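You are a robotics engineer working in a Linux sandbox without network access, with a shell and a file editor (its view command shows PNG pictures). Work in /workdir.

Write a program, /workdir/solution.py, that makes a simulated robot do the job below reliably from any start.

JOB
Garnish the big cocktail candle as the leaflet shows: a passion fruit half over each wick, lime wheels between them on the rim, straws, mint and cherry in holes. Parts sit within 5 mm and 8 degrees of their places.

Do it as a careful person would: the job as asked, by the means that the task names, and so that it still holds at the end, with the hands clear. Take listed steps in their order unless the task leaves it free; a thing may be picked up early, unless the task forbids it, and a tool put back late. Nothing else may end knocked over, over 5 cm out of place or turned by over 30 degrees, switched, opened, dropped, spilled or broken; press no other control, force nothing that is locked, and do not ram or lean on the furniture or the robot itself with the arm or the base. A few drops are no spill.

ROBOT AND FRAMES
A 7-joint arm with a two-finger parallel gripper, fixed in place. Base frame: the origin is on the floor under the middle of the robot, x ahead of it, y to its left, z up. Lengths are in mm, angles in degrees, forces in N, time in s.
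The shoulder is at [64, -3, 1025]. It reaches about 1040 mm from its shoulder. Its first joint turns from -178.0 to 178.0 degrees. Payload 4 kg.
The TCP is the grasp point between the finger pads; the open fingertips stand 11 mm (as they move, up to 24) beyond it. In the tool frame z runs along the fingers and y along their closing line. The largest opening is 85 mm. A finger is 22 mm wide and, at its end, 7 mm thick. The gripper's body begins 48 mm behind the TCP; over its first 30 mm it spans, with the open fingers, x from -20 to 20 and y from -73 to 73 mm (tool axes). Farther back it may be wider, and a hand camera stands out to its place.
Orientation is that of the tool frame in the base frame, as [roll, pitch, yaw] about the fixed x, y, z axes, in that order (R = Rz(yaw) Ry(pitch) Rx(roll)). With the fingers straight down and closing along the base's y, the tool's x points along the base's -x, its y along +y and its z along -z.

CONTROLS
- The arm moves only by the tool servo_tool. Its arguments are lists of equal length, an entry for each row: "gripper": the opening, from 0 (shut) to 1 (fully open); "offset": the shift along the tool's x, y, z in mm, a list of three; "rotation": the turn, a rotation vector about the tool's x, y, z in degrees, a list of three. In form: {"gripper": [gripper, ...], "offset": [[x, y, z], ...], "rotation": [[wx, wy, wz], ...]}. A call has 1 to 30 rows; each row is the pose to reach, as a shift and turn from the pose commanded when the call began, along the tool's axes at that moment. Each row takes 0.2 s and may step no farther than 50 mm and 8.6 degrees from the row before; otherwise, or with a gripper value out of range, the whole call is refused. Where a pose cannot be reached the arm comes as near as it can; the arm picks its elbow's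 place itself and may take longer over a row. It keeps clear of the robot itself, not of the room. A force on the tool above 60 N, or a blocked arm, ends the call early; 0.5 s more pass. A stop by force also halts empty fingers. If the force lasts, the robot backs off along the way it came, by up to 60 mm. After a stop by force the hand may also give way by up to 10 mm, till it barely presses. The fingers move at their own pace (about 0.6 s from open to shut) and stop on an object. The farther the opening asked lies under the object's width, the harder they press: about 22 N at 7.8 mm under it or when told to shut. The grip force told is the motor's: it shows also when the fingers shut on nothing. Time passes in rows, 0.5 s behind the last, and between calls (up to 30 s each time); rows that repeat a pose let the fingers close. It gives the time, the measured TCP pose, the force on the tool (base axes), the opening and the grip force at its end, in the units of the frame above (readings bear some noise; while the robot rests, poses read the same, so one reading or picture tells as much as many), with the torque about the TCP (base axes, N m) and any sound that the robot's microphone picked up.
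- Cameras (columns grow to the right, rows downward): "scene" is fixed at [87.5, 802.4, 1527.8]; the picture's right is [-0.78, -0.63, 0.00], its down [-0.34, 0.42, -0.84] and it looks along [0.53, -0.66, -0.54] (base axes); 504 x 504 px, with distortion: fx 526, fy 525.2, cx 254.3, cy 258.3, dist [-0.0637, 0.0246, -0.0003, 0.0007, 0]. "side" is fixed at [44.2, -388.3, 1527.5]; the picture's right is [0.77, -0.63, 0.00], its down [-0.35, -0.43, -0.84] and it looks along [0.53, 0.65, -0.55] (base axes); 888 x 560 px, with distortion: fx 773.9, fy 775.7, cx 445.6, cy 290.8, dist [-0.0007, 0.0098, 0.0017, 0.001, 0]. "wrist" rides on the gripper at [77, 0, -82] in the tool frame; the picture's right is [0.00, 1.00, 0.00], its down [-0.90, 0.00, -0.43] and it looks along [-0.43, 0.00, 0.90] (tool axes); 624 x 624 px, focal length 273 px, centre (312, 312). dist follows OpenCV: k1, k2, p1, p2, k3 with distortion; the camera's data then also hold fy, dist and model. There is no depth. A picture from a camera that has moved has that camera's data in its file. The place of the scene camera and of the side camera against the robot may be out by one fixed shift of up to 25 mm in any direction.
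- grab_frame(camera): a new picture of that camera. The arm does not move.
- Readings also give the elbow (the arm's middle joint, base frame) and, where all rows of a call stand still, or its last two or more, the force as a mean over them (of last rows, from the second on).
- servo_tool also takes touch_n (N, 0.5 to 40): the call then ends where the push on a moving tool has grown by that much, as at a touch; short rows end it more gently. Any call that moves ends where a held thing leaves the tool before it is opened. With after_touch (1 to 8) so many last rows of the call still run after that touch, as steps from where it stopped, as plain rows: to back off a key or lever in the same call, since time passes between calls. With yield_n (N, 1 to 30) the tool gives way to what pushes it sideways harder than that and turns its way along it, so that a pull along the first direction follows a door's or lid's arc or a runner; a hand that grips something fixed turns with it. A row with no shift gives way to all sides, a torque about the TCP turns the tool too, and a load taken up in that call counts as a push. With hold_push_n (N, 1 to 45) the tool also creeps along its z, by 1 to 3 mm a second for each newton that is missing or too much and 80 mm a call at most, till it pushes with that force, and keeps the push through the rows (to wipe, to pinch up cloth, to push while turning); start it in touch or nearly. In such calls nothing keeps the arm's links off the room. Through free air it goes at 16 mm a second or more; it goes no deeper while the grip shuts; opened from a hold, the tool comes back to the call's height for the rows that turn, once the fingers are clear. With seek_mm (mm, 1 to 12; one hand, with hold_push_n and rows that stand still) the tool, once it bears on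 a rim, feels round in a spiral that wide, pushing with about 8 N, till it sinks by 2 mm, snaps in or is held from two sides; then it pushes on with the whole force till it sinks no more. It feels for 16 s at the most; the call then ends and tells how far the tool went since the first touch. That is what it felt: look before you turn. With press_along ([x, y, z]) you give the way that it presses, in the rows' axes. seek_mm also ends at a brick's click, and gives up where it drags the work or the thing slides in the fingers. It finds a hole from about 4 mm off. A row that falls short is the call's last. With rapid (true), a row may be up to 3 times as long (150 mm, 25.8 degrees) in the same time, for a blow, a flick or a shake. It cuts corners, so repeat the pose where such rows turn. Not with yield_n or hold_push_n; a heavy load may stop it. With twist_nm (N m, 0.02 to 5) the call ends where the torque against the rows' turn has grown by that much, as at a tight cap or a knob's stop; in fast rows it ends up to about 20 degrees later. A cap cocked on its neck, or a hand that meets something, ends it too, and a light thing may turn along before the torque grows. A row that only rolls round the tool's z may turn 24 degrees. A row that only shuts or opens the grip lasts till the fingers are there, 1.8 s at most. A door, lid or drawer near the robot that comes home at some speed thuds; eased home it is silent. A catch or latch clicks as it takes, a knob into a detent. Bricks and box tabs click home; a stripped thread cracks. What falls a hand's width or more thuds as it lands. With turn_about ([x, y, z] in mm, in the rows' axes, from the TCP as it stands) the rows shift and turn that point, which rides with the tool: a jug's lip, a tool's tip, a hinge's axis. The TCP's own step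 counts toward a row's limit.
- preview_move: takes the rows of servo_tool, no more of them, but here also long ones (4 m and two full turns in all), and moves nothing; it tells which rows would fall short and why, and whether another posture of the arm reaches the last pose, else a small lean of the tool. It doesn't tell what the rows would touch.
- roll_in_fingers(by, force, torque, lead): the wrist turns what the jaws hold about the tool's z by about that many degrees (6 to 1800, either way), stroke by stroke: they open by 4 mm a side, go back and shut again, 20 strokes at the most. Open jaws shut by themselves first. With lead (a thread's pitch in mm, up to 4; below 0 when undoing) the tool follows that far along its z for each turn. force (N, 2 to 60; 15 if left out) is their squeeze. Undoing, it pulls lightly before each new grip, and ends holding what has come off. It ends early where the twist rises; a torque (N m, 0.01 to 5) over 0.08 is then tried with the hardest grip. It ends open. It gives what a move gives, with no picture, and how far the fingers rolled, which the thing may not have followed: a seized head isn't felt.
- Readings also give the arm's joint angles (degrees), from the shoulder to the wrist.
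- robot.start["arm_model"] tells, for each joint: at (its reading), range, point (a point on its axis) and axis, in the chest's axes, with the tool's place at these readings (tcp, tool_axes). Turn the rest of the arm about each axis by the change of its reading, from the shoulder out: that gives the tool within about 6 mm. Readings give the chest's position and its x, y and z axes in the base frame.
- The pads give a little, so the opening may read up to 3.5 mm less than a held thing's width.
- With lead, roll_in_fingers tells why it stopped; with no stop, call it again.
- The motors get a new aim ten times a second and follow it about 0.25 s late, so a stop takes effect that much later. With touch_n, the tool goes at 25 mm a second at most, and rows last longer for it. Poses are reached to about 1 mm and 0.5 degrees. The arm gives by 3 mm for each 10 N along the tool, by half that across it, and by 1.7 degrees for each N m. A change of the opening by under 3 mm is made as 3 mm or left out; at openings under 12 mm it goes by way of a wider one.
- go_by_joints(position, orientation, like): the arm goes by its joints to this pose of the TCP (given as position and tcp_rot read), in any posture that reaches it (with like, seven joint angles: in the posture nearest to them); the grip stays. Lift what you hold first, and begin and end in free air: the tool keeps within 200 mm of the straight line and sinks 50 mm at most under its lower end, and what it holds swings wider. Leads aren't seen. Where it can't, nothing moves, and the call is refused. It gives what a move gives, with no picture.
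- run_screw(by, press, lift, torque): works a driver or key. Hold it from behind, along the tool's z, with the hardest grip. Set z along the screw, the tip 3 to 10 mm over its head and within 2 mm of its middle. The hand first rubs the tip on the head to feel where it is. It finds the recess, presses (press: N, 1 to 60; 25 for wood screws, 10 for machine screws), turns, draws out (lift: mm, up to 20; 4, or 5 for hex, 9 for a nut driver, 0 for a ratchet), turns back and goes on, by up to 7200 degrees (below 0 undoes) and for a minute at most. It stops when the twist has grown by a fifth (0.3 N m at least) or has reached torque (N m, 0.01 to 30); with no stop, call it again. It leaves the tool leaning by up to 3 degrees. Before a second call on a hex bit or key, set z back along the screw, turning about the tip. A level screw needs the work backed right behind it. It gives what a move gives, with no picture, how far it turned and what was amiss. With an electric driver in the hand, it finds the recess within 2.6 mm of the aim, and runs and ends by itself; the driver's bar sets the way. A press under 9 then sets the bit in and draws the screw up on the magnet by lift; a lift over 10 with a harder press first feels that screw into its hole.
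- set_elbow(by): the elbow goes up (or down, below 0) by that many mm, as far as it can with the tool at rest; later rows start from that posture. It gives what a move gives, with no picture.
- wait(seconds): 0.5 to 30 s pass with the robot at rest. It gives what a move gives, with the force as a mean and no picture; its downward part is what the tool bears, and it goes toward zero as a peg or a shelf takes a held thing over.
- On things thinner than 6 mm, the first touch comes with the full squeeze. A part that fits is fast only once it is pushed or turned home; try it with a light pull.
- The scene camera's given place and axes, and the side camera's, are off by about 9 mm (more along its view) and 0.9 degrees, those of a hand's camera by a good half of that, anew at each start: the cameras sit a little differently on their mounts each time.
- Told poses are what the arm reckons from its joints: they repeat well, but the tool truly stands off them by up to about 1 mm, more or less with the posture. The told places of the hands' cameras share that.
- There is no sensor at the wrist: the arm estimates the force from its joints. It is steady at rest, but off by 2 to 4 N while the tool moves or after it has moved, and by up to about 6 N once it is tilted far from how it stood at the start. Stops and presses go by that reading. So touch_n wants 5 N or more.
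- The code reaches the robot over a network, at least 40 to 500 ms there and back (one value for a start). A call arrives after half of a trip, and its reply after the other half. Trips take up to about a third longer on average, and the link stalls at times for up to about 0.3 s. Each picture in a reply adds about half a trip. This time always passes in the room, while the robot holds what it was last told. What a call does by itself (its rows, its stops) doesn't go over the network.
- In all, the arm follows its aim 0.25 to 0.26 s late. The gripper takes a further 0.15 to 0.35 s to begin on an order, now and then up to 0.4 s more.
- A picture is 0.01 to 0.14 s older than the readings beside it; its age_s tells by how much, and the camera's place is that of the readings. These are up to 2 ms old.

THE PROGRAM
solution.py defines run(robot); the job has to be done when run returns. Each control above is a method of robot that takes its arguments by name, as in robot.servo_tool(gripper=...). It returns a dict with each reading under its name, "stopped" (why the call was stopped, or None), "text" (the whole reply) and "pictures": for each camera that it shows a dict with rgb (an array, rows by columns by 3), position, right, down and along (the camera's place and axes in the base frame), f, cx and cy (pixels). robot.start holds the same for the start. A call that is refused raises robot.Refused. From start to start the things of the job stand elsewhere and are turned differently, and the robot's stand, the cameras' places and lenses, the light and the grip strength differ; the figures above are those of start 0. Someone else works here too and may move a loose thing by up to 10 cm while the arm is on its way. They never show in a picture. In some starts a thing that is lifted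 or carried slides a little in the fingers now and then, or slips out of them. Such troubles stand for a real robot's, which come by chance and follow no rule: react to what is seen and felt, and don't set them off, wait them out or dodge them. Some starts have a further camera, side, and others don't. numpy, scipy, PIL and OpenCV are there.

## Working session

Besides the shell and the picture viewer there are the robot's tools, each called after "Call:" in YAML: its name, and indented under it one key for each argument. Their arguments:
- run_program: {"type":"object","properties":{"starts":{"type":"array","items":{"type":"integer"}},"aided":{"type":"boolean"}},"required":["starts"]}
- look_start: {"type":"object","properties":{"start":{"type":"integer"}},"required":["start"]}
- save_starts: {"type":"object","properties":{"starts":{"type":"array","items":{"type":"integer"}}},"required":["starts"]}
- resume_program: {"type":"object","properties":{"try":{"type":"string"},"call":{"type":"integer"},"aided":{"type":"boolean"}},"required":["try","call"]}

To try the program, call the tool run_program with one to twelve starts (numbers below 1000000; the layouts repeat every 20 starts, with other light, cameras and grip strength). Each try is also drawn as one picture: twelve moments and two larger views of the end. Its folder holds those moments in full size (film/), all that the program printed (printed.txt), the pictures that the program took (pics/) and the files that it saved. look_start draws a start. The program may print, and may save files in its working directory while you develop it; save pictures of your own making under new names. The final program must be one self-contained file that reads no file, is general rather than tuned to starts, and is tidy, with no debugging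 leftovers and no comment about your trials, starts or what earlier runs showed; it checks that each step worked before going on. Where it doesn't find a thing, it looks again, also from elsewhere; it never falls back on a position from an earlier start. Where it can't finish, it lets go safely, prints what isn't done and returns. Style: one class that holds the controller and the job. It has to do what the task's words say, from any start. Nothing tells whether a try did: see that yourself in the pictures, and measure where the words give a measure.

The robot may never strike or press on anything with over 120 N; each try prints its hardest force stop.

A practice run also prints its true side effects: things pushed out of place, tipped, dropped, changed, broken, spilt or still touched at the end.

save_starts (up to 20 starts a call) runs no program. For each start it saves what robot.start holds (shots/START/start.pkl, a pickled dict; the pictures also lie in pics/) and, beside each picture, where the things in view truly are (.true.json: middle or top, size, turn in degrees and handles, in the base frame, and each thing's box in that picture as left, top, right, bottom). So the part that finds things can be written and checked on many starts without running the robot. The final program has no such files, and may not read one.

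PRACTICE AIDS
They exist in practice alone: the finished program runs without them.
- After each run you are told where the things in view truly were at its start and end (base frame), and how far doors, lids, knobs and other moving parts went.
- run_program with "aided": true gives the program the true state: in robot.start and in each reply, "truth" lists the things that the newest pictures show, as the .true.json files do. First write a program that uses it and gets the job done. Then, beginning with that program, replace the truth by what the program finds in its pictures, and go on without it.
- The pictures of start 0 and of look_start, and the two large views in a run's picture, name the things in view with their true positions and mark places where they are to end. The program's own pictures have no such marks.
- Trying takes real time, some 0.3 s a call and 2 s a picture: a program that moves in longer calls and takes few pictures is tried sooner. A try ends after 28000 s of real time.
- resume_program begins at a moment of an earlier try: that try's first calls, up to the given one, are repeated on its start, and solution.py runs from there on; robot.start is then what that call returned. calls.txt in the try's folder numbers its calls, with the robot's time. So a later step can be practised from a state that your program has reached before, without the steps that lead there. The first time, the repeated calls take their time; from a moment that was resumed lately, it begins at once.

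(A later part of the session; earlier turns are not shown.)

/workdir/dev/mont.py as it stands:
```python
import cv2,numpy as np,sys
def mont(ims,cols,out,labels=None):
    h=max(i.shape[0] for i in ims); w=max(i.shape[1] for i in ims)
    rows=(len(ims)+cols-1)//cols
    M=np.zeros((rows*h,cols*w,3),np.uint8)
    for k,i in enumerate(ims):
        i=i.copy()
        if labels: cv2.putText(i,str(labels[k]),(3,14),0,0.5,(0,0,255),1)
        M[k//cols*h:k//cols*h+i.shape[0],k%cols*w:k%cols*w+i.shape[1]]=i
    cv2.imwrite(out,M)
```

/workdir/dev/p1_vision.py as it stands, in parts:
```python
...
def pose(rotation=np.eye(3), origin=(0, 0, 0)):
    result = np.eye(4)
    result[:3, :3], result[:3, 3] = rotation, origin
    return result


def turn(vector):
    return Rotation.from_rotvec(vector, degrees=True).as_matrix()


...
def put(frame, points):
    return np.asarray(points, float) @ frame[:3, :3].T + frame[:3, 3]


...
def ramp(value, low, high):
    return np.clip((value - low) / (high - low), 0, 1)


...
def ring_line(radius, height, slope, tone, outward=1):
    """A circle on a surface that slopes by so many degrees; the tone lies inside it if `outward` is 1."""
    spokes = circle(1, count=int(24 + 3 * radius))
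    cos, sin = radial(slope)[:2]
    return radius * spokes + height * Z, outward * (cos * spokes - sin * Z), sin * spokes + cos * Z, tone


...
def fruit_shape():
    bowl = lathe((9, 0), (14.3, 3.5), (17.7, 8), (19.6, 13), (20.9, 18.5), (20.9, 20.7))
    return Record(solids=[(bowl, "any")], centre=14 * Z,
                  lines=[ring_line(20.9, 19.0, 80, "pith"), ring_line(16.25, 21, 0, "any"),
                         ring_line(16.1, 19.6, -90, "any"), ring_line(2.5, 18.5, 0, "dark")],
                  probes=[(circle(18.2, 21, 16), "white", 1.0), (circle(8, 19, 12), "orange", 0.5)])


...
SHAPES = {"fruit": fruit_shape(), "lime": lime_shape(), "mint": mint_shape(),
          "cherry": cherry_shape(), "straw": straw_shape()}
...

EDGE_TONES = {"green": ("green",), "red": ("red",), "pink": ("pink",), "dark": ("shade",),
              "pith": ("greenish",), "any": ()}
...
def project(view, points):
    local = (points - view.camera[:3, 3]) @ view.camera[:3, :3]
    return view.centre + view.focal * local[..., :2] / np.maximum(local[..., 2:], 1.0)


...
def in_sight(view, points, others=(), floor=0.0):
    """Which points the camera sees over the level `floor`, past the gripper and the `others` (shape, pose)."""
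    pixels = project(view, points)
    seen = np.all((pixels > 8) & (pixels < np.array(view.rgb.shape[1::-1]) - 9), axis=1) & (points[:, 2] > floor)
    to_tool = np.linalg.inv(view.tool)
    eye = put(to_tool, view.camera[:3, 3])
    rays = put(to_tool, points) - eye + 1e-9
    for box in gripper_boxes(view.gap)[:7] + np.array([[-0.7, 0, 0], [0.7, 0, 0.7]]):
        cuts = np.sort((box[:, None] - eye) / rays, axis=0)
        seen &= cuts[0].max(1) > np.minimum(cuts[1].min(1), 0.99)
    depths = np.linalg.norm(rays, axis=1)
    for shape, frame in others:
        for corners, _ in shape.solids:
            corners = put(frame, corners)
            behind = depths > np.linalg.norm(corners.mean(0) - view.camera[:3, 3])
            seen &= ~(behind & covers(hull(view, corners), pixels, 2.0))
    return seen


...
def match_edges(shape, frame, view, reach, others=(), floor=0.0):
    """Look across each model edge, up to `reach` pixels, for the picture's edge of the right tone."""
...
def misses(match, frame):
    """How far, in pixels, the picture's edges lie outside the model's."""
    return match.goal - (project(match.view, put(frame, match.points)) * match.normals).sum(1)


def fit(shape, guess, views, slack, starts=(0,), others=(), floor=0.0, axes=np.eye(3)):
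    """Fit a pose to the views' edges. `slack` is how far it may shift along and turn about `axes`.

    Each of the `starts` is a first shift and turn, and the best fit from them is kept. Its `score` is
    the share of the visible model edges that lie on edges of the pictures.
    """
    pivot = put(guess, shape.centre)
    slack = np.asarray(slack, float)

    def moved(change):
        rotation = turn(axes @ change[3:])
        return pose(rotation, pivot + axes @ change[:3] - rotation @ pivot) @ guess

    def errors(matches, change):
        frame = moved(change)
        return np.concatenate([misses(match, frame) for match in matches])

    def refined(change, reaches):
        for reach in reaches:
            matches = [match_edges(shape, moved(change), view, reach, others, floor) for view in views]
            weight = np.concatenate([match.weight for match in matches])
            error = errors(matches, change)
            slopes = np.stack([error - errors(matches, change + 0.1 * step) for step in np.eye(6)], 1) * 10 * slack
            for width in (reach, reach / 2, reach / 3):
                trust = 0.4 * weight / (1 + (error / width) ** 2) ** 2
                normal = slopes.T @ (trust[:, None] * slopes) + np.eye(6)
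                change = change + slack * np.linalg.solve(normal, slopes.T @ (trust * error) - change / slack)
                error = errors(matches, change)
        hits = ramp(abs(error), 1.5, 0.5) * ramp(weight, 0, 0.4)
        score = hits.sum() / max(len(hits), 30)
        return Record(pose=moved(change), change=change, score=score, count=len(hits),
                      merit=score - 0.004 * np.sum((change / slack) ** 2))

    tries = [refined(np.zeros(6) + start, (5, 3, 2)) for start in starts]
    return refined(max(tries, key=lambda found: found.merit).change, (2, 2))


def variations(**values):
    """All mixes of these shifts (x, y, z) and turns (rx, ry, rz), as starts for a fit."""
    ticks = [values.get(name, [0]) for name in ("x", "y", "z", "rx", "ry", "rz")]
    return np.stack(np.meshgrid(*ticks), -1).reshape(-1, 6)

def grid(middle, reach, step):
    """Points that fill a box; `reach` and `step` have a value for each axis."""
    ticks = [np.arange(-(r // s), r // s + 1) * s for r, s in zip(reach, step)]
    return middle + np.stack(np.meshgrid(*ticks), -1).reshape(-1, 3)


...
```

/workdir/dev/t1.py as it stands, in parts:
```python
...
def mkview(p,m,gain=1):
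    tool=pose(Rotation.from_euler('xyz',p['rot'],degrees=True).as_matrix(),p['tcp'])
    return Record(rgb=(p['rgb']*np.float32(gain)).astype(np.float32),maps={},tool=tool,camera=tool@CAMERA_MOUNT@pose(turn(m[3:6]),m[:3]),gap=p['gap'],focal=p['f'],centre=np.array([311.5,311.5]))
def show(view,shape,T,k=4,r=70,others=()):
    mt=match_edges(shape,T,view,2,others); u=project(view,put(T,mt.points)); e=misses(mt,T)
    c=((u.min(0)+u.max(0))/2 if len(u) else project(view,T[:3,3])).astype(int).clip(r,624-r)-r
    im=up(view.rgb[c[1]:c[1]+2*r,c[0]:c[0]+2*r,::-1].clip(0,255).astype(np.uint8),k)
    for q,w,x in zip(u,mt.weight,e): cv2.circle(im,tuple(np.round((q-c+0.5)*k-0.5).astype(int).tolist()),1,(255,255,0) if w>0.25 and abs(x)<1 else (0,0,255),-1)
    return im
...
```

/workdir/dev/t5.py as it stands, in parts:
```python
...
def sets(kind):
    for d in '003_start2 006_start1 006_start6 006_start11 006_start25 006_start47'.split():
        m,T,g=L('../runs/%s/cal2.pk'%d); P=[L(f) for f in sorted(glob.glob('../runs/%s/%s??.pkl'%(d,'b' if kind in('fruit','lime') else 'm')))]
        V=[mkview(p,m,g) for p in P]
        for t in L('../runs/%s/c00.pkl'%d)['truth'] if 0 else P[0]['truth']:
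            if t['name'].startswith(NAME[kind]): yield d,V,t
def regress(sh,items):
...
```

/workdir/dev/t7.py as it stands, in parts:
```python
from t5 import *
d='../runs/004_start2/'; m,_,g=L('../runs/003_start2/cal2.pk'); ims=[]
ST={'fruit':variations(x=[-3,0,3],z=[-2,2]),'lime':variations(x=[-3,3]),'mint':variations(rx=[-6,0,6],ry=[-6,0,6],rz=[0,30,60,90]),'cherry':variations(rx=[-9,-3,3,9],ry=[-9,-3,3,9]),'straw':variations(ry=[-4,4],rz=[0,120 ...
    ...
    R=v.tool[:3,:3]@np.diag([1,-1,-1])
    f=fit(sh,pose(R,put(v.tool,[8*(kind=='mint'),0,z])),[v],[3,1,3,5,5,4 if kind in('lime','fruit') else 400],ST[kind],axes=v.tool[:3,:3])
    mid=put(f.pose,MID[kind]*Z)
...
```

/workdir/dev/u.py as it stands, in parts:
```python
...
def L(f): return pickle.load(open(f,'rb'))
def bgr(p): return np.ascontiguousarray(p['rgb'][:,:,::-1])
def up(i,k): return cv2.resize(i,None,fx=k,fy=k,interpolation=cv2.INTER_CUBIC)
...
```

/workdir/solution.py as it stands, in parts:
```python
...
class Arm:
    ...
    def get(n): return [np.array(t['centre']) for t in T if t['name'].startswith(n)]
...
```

View /workdir/dev/a.png

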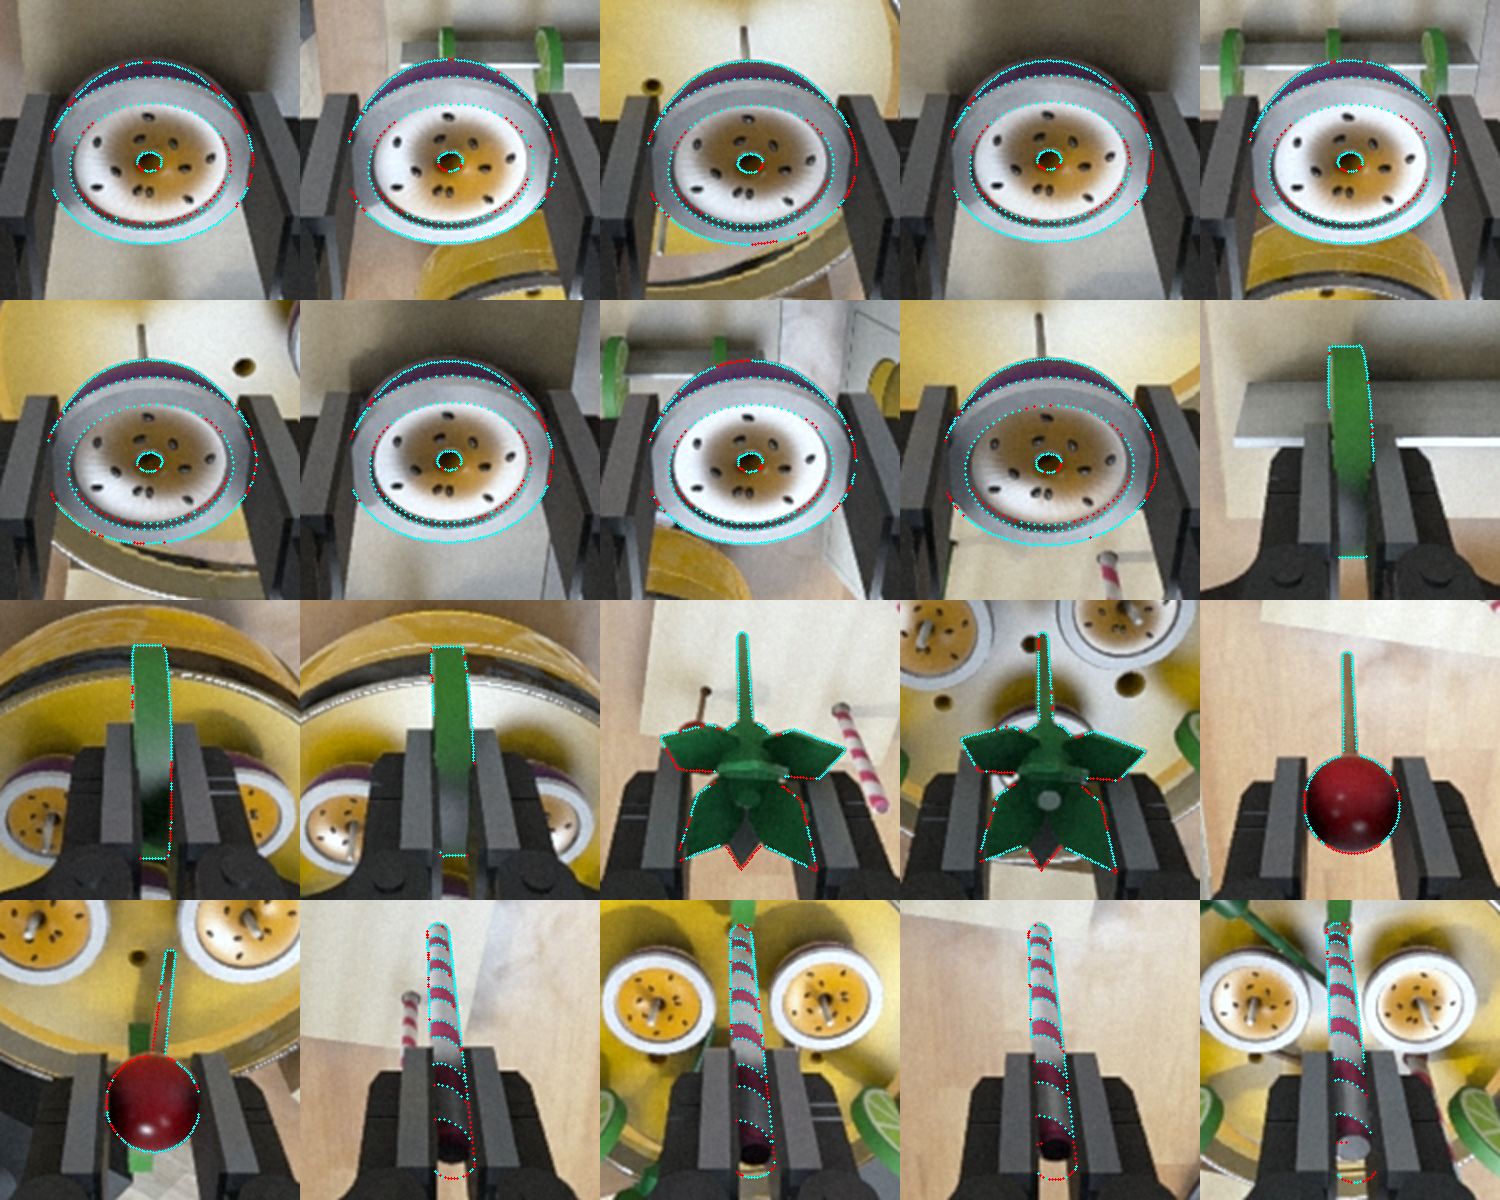

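```bash
cd /workdir/dev; cat > t0.py <<'E'
from t5 import *
sh=SHAPES['fruit']; rows={}
for i,(d,V,t) in enumerate(sets('fruit')):
    f=fit(sh,pose(turn(t['yaw']*Z),[*t['centre'][:2],908]),V,[2,2,0.3,0.1,0.1,0.1])
    for v in V:
        mt=match_edges(sh,f.pose,v,2); e=misses(mt,f.pose); rad=mt.points*[1,1,0]; r=np.linalg.norm(rad,axis=1); rad/=r[:,None]
        J=((project(v,put(f.pose,mt.points+rad))-project(v,put(f.pose,mt.points)))*mt.normals).sum(1); th=np.arctan2(rad[:,1],rad[:,0])
        for key,ok in (('out',(r>20.5)&(mt.points[:,2]>20)),('in',(abs(r-16.25)<0.1))):
            rows.setdefault((key,i%3),[]).append(np.c_[th,e/J][ok])
for k,a in sorted(rows.items()):
    a=np.vstack(a); print(k,np.array([np.median(a[abs((np.degrees(a[:,0])-b+180)%360-180)<15,1]) for b in range(0,360,30)]))
m,_,g=L('../runs/003_start2/cal2.pk'); ims=[]
for n in ['p0_3','p1_2','s0_2','s1_3']:
    p=L('../runs/004_start2/%s.pkl'%n); v=mkview(p,m,g); 
    if n[0]=='p': ims.append(up(bgr(p)[325:450,265:390],6))
    else: ims.append(up(bgr(p)[278:410,295:360],5.7))
cv2.imwrite('a.png',np.hstack([i[:750] for i in ims]))
E
python t0.py
```

```text
('in', 0) [ 0.08  0.19  0.04  0.06  0.03 -0.   -0.03 -0.05 -0.11 -0.11 -0.09 -0.06]
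('in', 1) [ 0.27  0.27  0.2   0.15  0.12  0.02 -0.07 -0.19 -0.18 -0.09  0.02  0.1 ]
('in', 2) [ 0.14  0.14  0.1   0.07  0.01 -0.01 -0.02 -0.03 -0.02  0.07  0.18  0.15]
('out', 0) [-0.07 -0.1   0.    0.05 -0.   -0.   -0.01 -0.02 -0.06 -0.13 -0.16 -0.12]
('out', 1) [-0.22 -0.03 -0.06 -0.02 -0.19  0.36  0.18  0.21  0.1  -0.04 -0.01 -0.1 ]
('out', 2) [-0.01  0.04  0.02 -0.06 -0.04  0.11  0.19  0.    0.01  0.11  0.03 -0.05]
```

View /workdir/dev/a.png

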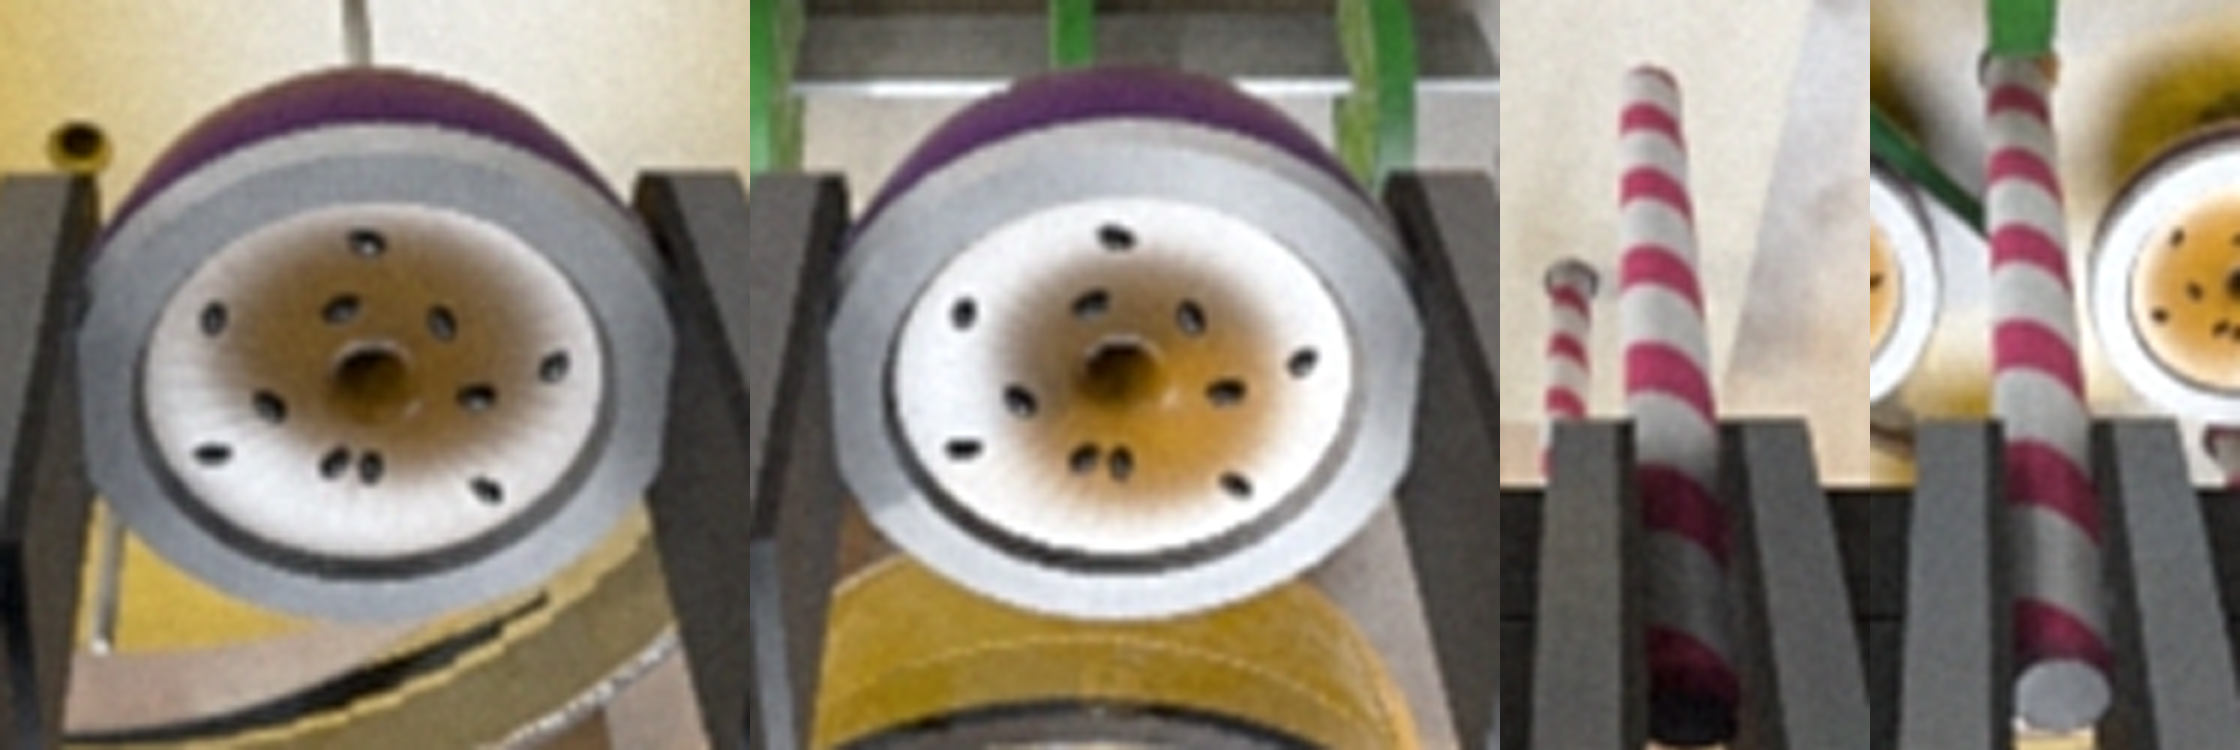

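```bash
cd /workdir/dev; python - <<'E'
s=open('p1_vision.py').read()
s=s.replace("np.array([[-0.7, 0, 0], [0.7, 0, 0.7]])","np.array([[-0.7, -0.5, 0], [0.7, 0.5, 0.7]])").replace("np.minimum(cuts[1].min(1), 0.99)","np.minimum(cuts[1].min(1), 1)")
open('p1_vision.py','w').write(s)
E
cat > t0.py <<'E'
import t5
from t5 import *
m,_,g=L('../runs/003_start2/cal2.pk'); sh=SHAPES['fruit']; items=[]; ims=[]
for n in [a+'_%d'%k for a in('p0','p1','p2') for k in (2,3)]:
    p=L('../runs/004_start2/%s.pkl'%n); v=mkview(p,m,g); R=v.tool[:3,:3]@np.diag([1,-1,-1])
    f=fit(sh,pose(R,put(v.tool,[0,0,28.6])),[v],[1,1,0.01,0.01,0.01,0.1],axes=v.tool[:3,:3]); items.append(([v],f.pose)); print(n,f.score,f.change)
    ims.append(show(v,sh,f.pose,5,55))
t5.KEY=lambda t,r,p:(str(t),round(r),int(round(p[2])))
regress(sh,items); mont(ims[:3],3,'a.png')
E
python t0.py
```

```text
p0_2 0.6686223701438715 [ 0.05 -0.28 -0.   -0.   -0.    0.  ]
p0_3 0.6301839938666902 [ 0.18 -0.25 -0.   -0.   -0.    0.  ]
p1_2 0.6945250159513812 [ 0.5  -0.29 -0.   -0.    0.    0.  ]
p1_3 0.6527649708397829 [ 0.56 -0.33 -0.    0.    0.    0.  ]
p2_2 0.7059092362980621 [-0.15 -0.36 -0.    0.   -0.    0.  ]
p2_3 0.533497693375624 [-0.78 -0.04 -0.    0.    0.   -0.  ]
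('any', 16, 20) 180 ok 0.96 dr,dz [-0.63  0.11] med px -0.99 mm -0.40 mad 0.11
('any', 16, 21) 432 ok 0.98 dr,dz [0.   0.13] med px 0.05 mm 0.02 mad 0.27
('any', 18, 8) 261 ok 0.97 dr,dz [1.14 0.94] med px 1.36 mm 0.57 mad 0.26
('any', 20, 13) 78 ok 1.00 dr,dz [ 0.49 -0.12] med px 1.17 mm 0.49 mad 0.29
('any', 21, 18) 79 ok 0.97 dr,dz [0.6  2.14] med px 0.44 mm 0.17 mad 0.33
('any', 21, 21) 472 ok 0.92 dr,dz [-0.47  0.55] med px 0.09 mm 0.03 mad 0.17
('dark', 2, 18) 180 ok 0.94 dr,dz [-0.02  0.11] med px -0.11 mm -0.04 mad 0.28
('pith', 21, 19) 174 ok 0.95 dr,dz [0.16 0.29] med px -0.00 mm -0.00 mad 0.17
```

View /workdir/dev/a.png

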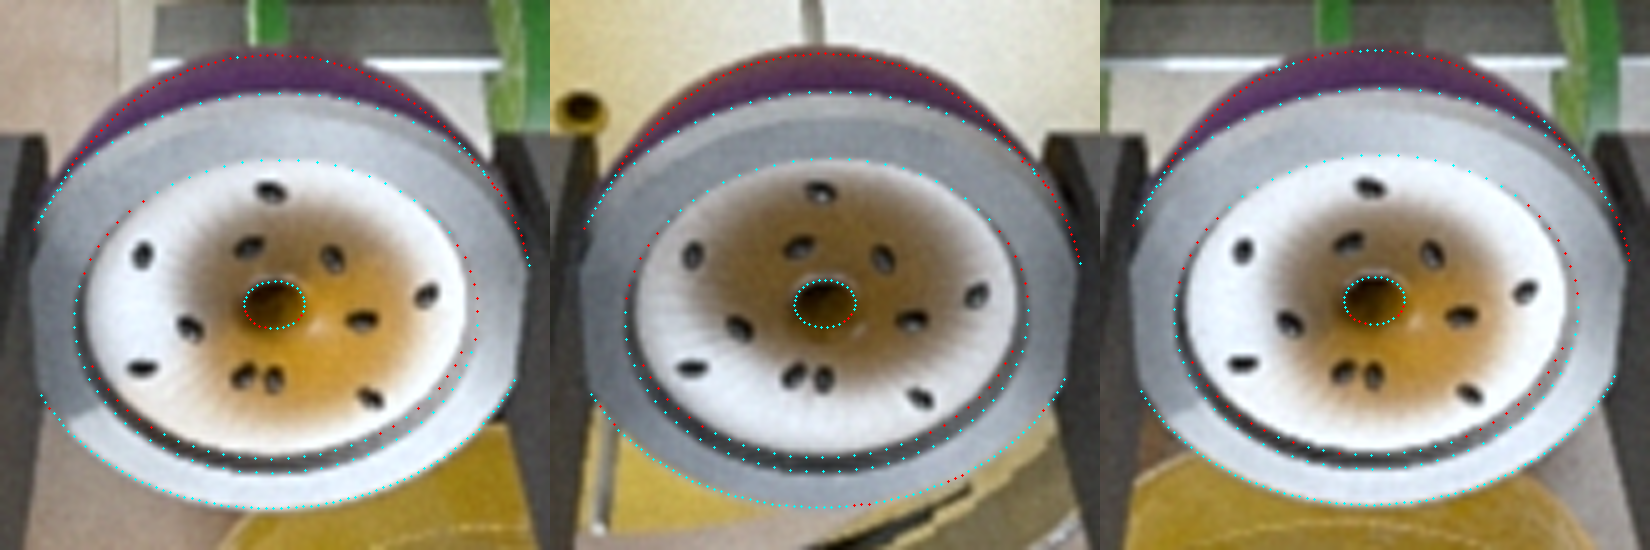

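```bash
cd /workdir/dev; python - <<'E'
s=open('p1_vision.py').read()
s=s.replace("(9, 0), (14.3, 3.5), (17.7, 8), (19.6, 13), (20.9, 18.5), (20.9, 20.7))","(9.5, 0), (15, 3.5), (18.5, 8), (20.3, 13), (21, 18.5), (20.9, 20.7))")
s=s.replace('ring_line(16.1, 19.6, -90, "any")','ring_line(15.5, 19.7, -60, "any")')
a=s.index('def fit('); b=s.index('def grid(')
s=s[:a]+'''def fit(shape, guess, views, slack, starts=(0,), others=(), floor=0.0, axes=np.eye(3)):
    """Fit a pose to the views' edges. `slack` is how far it may shift along and turn about `axes`.

    Each of the `starts` is a first shift and turn, and the best fit from them is kept. Its `score` is
    the share of the visible model edges that lie on edges of the pictures. The size may vary a little,
    so that blur is not taken for a change of distance.
    """
    pivot = put(guess, shape.centre)
    slack = np.append(slack, SIZE_SLACK)

    def moved(change, sized=True):
        rotation = turn(axes @ change[3:6]) * (1 + sized * change[6] / 100)
        return pose(rotation, pivot + axes @ change[:3] - rotation @ pivot) @ guess

    def errors(matches, change):
        frame = moved(change)
        return np.concatenate([misses(match, frame) for match in matches])

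    def refined(change, reaches):
        for reach in reaches:
            matches = [match_edges(shape, moved(change), view, reach, others, floor) for view in views]
            weight = np.concatenate([match.weight for match in matches])
            error = errors(matches, change)
            slopes = np.stack([error - errors(matches, change + 0.1 * step) for step in np.eye(7)], 1) * 10 * slack
            for width in (reach, reach / 2, reach / 3):
                trust = 0.4 * weight / (1 + (error / width) ** 2) ** 2
                normal = slopes.T @ (trust[:, None] * slopes) + np.eye(7)
                change = change + slack * np.linalg.solve(normal, slopes.T @ (trust * error) - change / slack)
                error = errors(matches, change)
        score = np.sum(ramp(abs(error), 1.5, 0.5) * ramp(weight, 0, 0.4)) / max(len(error), 30)
        return Record(pose=moved(change, False), change=change, score=score,
                      merit=score - 0.004 * np.sum((change / slack) ** 2))

    tries = [refined(np.zeros(7) + start, (4, 3, 2)) for start in starts]
    return refined(max(tries, key=lambda found: found.merit).change, (2, 2))


def variations(**values):
    """All mixes of these shifts (x, y, z) and turns (rx, ry, rz), as starts for a fit."""
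    ticks = [values.get(name, [0]) for name in ("x", "y", "z", "rx", "ry", "rz", "size")]
    return np.stack(np.meshgrid(*ticks), -1).reshape(-1, 7)


'''+s[b:]
s=s.replace('''EDGE_TONES = {''','''SIZE_SLACK = 1.2   # percent
EDGE_TONES = {''')
open('p1_vision.py','w').write(s)
E
sed -i 's/\[3,1,3,5,5,4 if/[1,1,0.7,3,2,4 if/' t7.py; python t7.py | cut -c1-75; python - <<'E'
import pickle,numpy as np
s=pickle.load(open('/workdir/shots/0/start.pkl','rb'))
print([ (j['range']) for j in s['arm_model']['joints']] if 'joints' in s['arm_model'] else s['arm_model'])
for k in range(20):
    s=pickle.load(open('/workdir/shots/%d/start.pkl'%k,'rb')); print(k,s['position'],s['tcp_rot'],s['joint angles'],list(s['pictures']))
E
cat > t0.py <<'E'
from u import *
p=L('../runs/004_start2/s1_3.pkl'); a=up(bgr(p)[275:390,455:570],6)
fs=sorted(glob.glob('../runs/002_start0/*.pkl')); print(fs)
p=L('../runs/006_start47/c00.pkl'); b=up(bgr(p)[25:140,95:235],6)
mont([a,b],2,'a.png')
E
python t0.py
```

```text
p0_1 0.91 [-0.29 -0.72 -0.03] tilt 0.6 0 [ 0.18 -0.21 -0.33  0.11  0.56 -1.
p0_2 0.89 [-0.16  0.11 -0.09] tilt 0.3 0 [-0.15 -0.22 -0.19 -0.02 -0.22 -0.
p0_3 0.88 [-0.28 -0.01 -0.43] tilt 0.4 0 [-0.13 -0.21 -0.13  0.   -0.29 -0.
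p1_1 0.90 [-0.05 -0.23 -0.42] tilt 0.6 0 [ 0.39 -0.23 -0.12  0.06  0.51  0.
p1_2 0.89 [-0.63 -0.61 -0.48] tilt 0.3 0 [ 0.06 -0.22  0.02 -0.06 -0.38 -0.
p1_3 0.87 [-0.4  -0.36 -0.47] tilt 0.3 0 [ 0.09 -0.26  0.03  0.13 -0.34  0.
p2_1 0.90 [ 0.02 -0.    0.04] tilt 0.8 1 [-0.04 -0.27 -0.36  0.56  0.47  0.
p2_2 0.87 [ 0.22 -0.58 -0.03] tilt 0.5 1 [-0.33 -0.28 -0.23  0.58 -0.25  0.
p2_3 0.90 [-1.89 -0.4   1.03] tilt 0.3 0 [-1.62 -0.14 -1.27 -0.16 -0.39 -0.
l0_1 0.88 [-0.72 -0.21  0.11] tilt 1.2 0 [-0.31  0.04  0.01  1.29 -0.01 -0.
l1_3 0.91 [-0.17 -0.4  -0.34] tilt 0.1 0 [-0.27 -0.17 -0.14 -0.21 -0.   -0.
l2_3 0.77 [ 0.3   0.42 -2.27] tilt 0.5 0 [ 0.86  0.27  0.43  0.69  0.05 -1.
mi_2 0.64 [ 2.22 -0.    1.56] tilt 3.2 3 [ 3.39  0.42  0.6  -3.16 -0.62 62.
mi_3 0.65 [1.31 0.41 1.36] tilt 3.5 3 [ 3.36  0.48  0.71 -3.41 -0.82 63.11 
ch_2 0.80 [-2.35 -0.45  0.73] tilt 2.5 4 [  2.12  -0.06   0.57  -1.92   1.3
ch_3 0.72 [-4.24  0.43  1.6 ] tilt 7.5 8 [ 1.2   0.09  0.55 -7.46  0.4   0.
s0_2 0.82 [-2.1   0.08  0.25] tilt 1.2 0 [-0.12 -0.06 -0.13  0.25  1.06 49.
s0_3 0.84 [-1.93  0.51  0.1 ] tilt 0.8 0 [ 0.24 -0.17  0.01 -0.04  0.85 41.
s1_2 0.84 [-2.23 -0.06  0.48] tilt 1.6 0 [ 0.63  0.08  0.1   1.22  1.31 82.
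s1_3 0.89 [-2.75 -0.47  0.04] tilt 1.2 0 [ 0.86  0.07  0.23  1.05  1.22 77.
{'at': [50.07, 3.14, -0.29, 81.28, -0.02, 95.59, 129.52], 'range': [[-175.0, 175.0], [-126.0, 126.0], [-175.0, 175.0], [2.0, 145.0], [-175.0, 175.0], [-117.0, 117.0], [-175.0, 175.0]], 'point': [[60.0, 0.0, -128.4], [64.1, -3.5, 0.0], [76.4, 1.3, 210.1], [78.9, 14.2, 420.1], [206.3, 178.0, 440.4], [273.4, 259.3, 450.7], [273.2, 259.5, 283.3]], 'axis': [[0.0, 0.0, 1.0], [-0.7669, 0.6418, 0.0], [-0.0351, -0.042, -0.9985], [-0.7702, 0.6379, 0.0003], [-0.6349, -0.7665, -0.0973], [-0.7702, 0.6378, 0.0006], [0.0005, -0.0003, 1.0]], 'slides': [False, False, False, False, False, False, False], 'tcp': [273.1, 259.5, 141.2], 'tool_axes': [[-1.0, 0.002, 0.0005], [0.002, 1.0, 0.0003], [-0.0005, 0.0003, -1.0]]}
0 [273.3, 259.6, 1166.1] [-180.0, 0.0, 179.9] [50.1, 3.1, -0.3, 81.3, 0.0, 95.6, 129.5] ['scene', 'wrist', 'side']
1 [272.4, -259.3, 1166.3] [179.9, 0.1, 179.9] [-51.0, 3.1, 0.0, 81.3, -0.1, 95.7, -129.1] ['scene', 'wrist', 'side']
2 [375.9, -20.3, 1199.4] [-180.0, 0.0, 179.9] [105.2, -25.0, 71.2, 78.8, 24.9, 108.0, 152.4] ['scene', 'wrist', 'side']
3 [352.0, 296.1, 1166.4] [179.9, 0.0, -180.0] [45.4, 14.3, 0.3, 67.7, -0.2, 97.9, 134.9] ['scene', 'wrist', 'side']
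4 [349.3, -139.4, 1222.8] [180.0, 0.0, -180.0] [7.9, 2.0, 36.2, 72.3, -1.2, 106.1, -152.1] ['scene', 'wrist', 'side']
5 [369.8, -273.6, 1166.2] [180.0, 0.0, 180.0] [-33.0, 13.9, 12.1, 68.5, -2.9, 97.9, -135.6] ['scene', 'wrist', 'side']
6 [382.7, 254.6, 1198.0] [180.0, 0.0, 180.0] [36.3, 14.7, -2.6, 61.3, 0.7, 104.0, 141.3] ['scene', 'wrist', 'side']
7 [258.2, 273.6, 1194.5] [-180.0, -0.1, 180.0] [54.1, 4.0, 0.3, 75.1, -0.1, 100.9, 126.2] ['scene', 'wrist', 'side']
8 [347.3, -146.1, 1166.1] [180.0, 0.0, -180.0] [-19.8, 1.0, 7.6, 83.5, -0.1, 95.5, -152.6] ['scene', 'wrist', 'side']
9 [367.5, -81.7, 1166.1] [179.9, 0.1, -179.9] [-130.1, -27.2, -71.5, 82.4, -26.9, 105.3, -126.7] ['scene', 'wrist', 'side']
10 [372.0, -58.5, 1197.8] [-180.0, 0.0, -180.0] [6.0, 0.8, 17.4, 77.9, -0.2, 101.3, -168.7] ['scene', 'wrist', 'side']
11 [376.1, 19.5, 1166.6] [180.0, 0.1, -179.9] [-109.5, -24.6, -73.6, 82.5, -24.3, 103.5, -148.6] ['scene', 'wrist', 'side']
12 [377.1, -256.0, 1200.3] [-180.0, 0.0, 179.9] [-33.2, 14.0, 8.7, 61.9, -2.2, 104.2, -139.0] ['scene', 'wrist', 'side']
13 [297.1, -230.8, 1167.2] [-180.0, 0.0, 180.0] [-41.8, 2.4, 2.9, 81.9, -0.1, 95.8, -135.3] ['scene', 'wrist', 'side']
14 [405.4, -216.6, 1166.0] [-180.0, 0.0, -180.0] [-17.6, 13.2, 20.3, 69.8, -4.6, 97.8, -143.2] ['scene', 'wrist', 'side']
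15 [375.9, -1.5, 1166.5] [179.9, 0.0, -179.8] [-115.3, -27.6, -70.6, 82.6, -27.1, 105.5, -140.6] ['scene', 'wrist', 'side']
16 [370.1, -67.9, 1188.5] [-180.0, 0.1, -180.0] [2.7, 0.6, 15.5, 79.8, -0.1, 99.6, -167.1] ['scene', 'wrist', 'side']
17 [208.7, 313.0, 1186.8] [-180.0, 0.0, 180.0] [64.8, 5.0, 0.4, 75.5, -0.1, 99.6, 115.7] ['scene', 'wrist', 'side']
18 [357.8, 115.7, 1165.9] [-180.0, -0.1, 179.9] [3.0, 1.5, -18.6, 83.1, 0.5, 95.5, 158.3] ['scene', 'wrist', 'side']
19 [338.1, 165.6, 1166.9] [-180.0, 0.0, 179.9] [19.3, 1.9, -11.8, 82.5, 0.4, 95.7, 148.9] ['scene', 'wrist', 'side']
['../runs/002_start0/b0.pkl', '../runs/002_start0/b1.pkl', '../runs/002_start0/c1.pkl', '../runs/002_start0/c2.pkl', '../runs/002_start0/l0.pkl', '../runs/002_start0/l1.pkl', '../runs/002_start0/l2.pkl', '../runs/002_start0/m0.pkl', '../runs/002_start0/m1.pkl']
```

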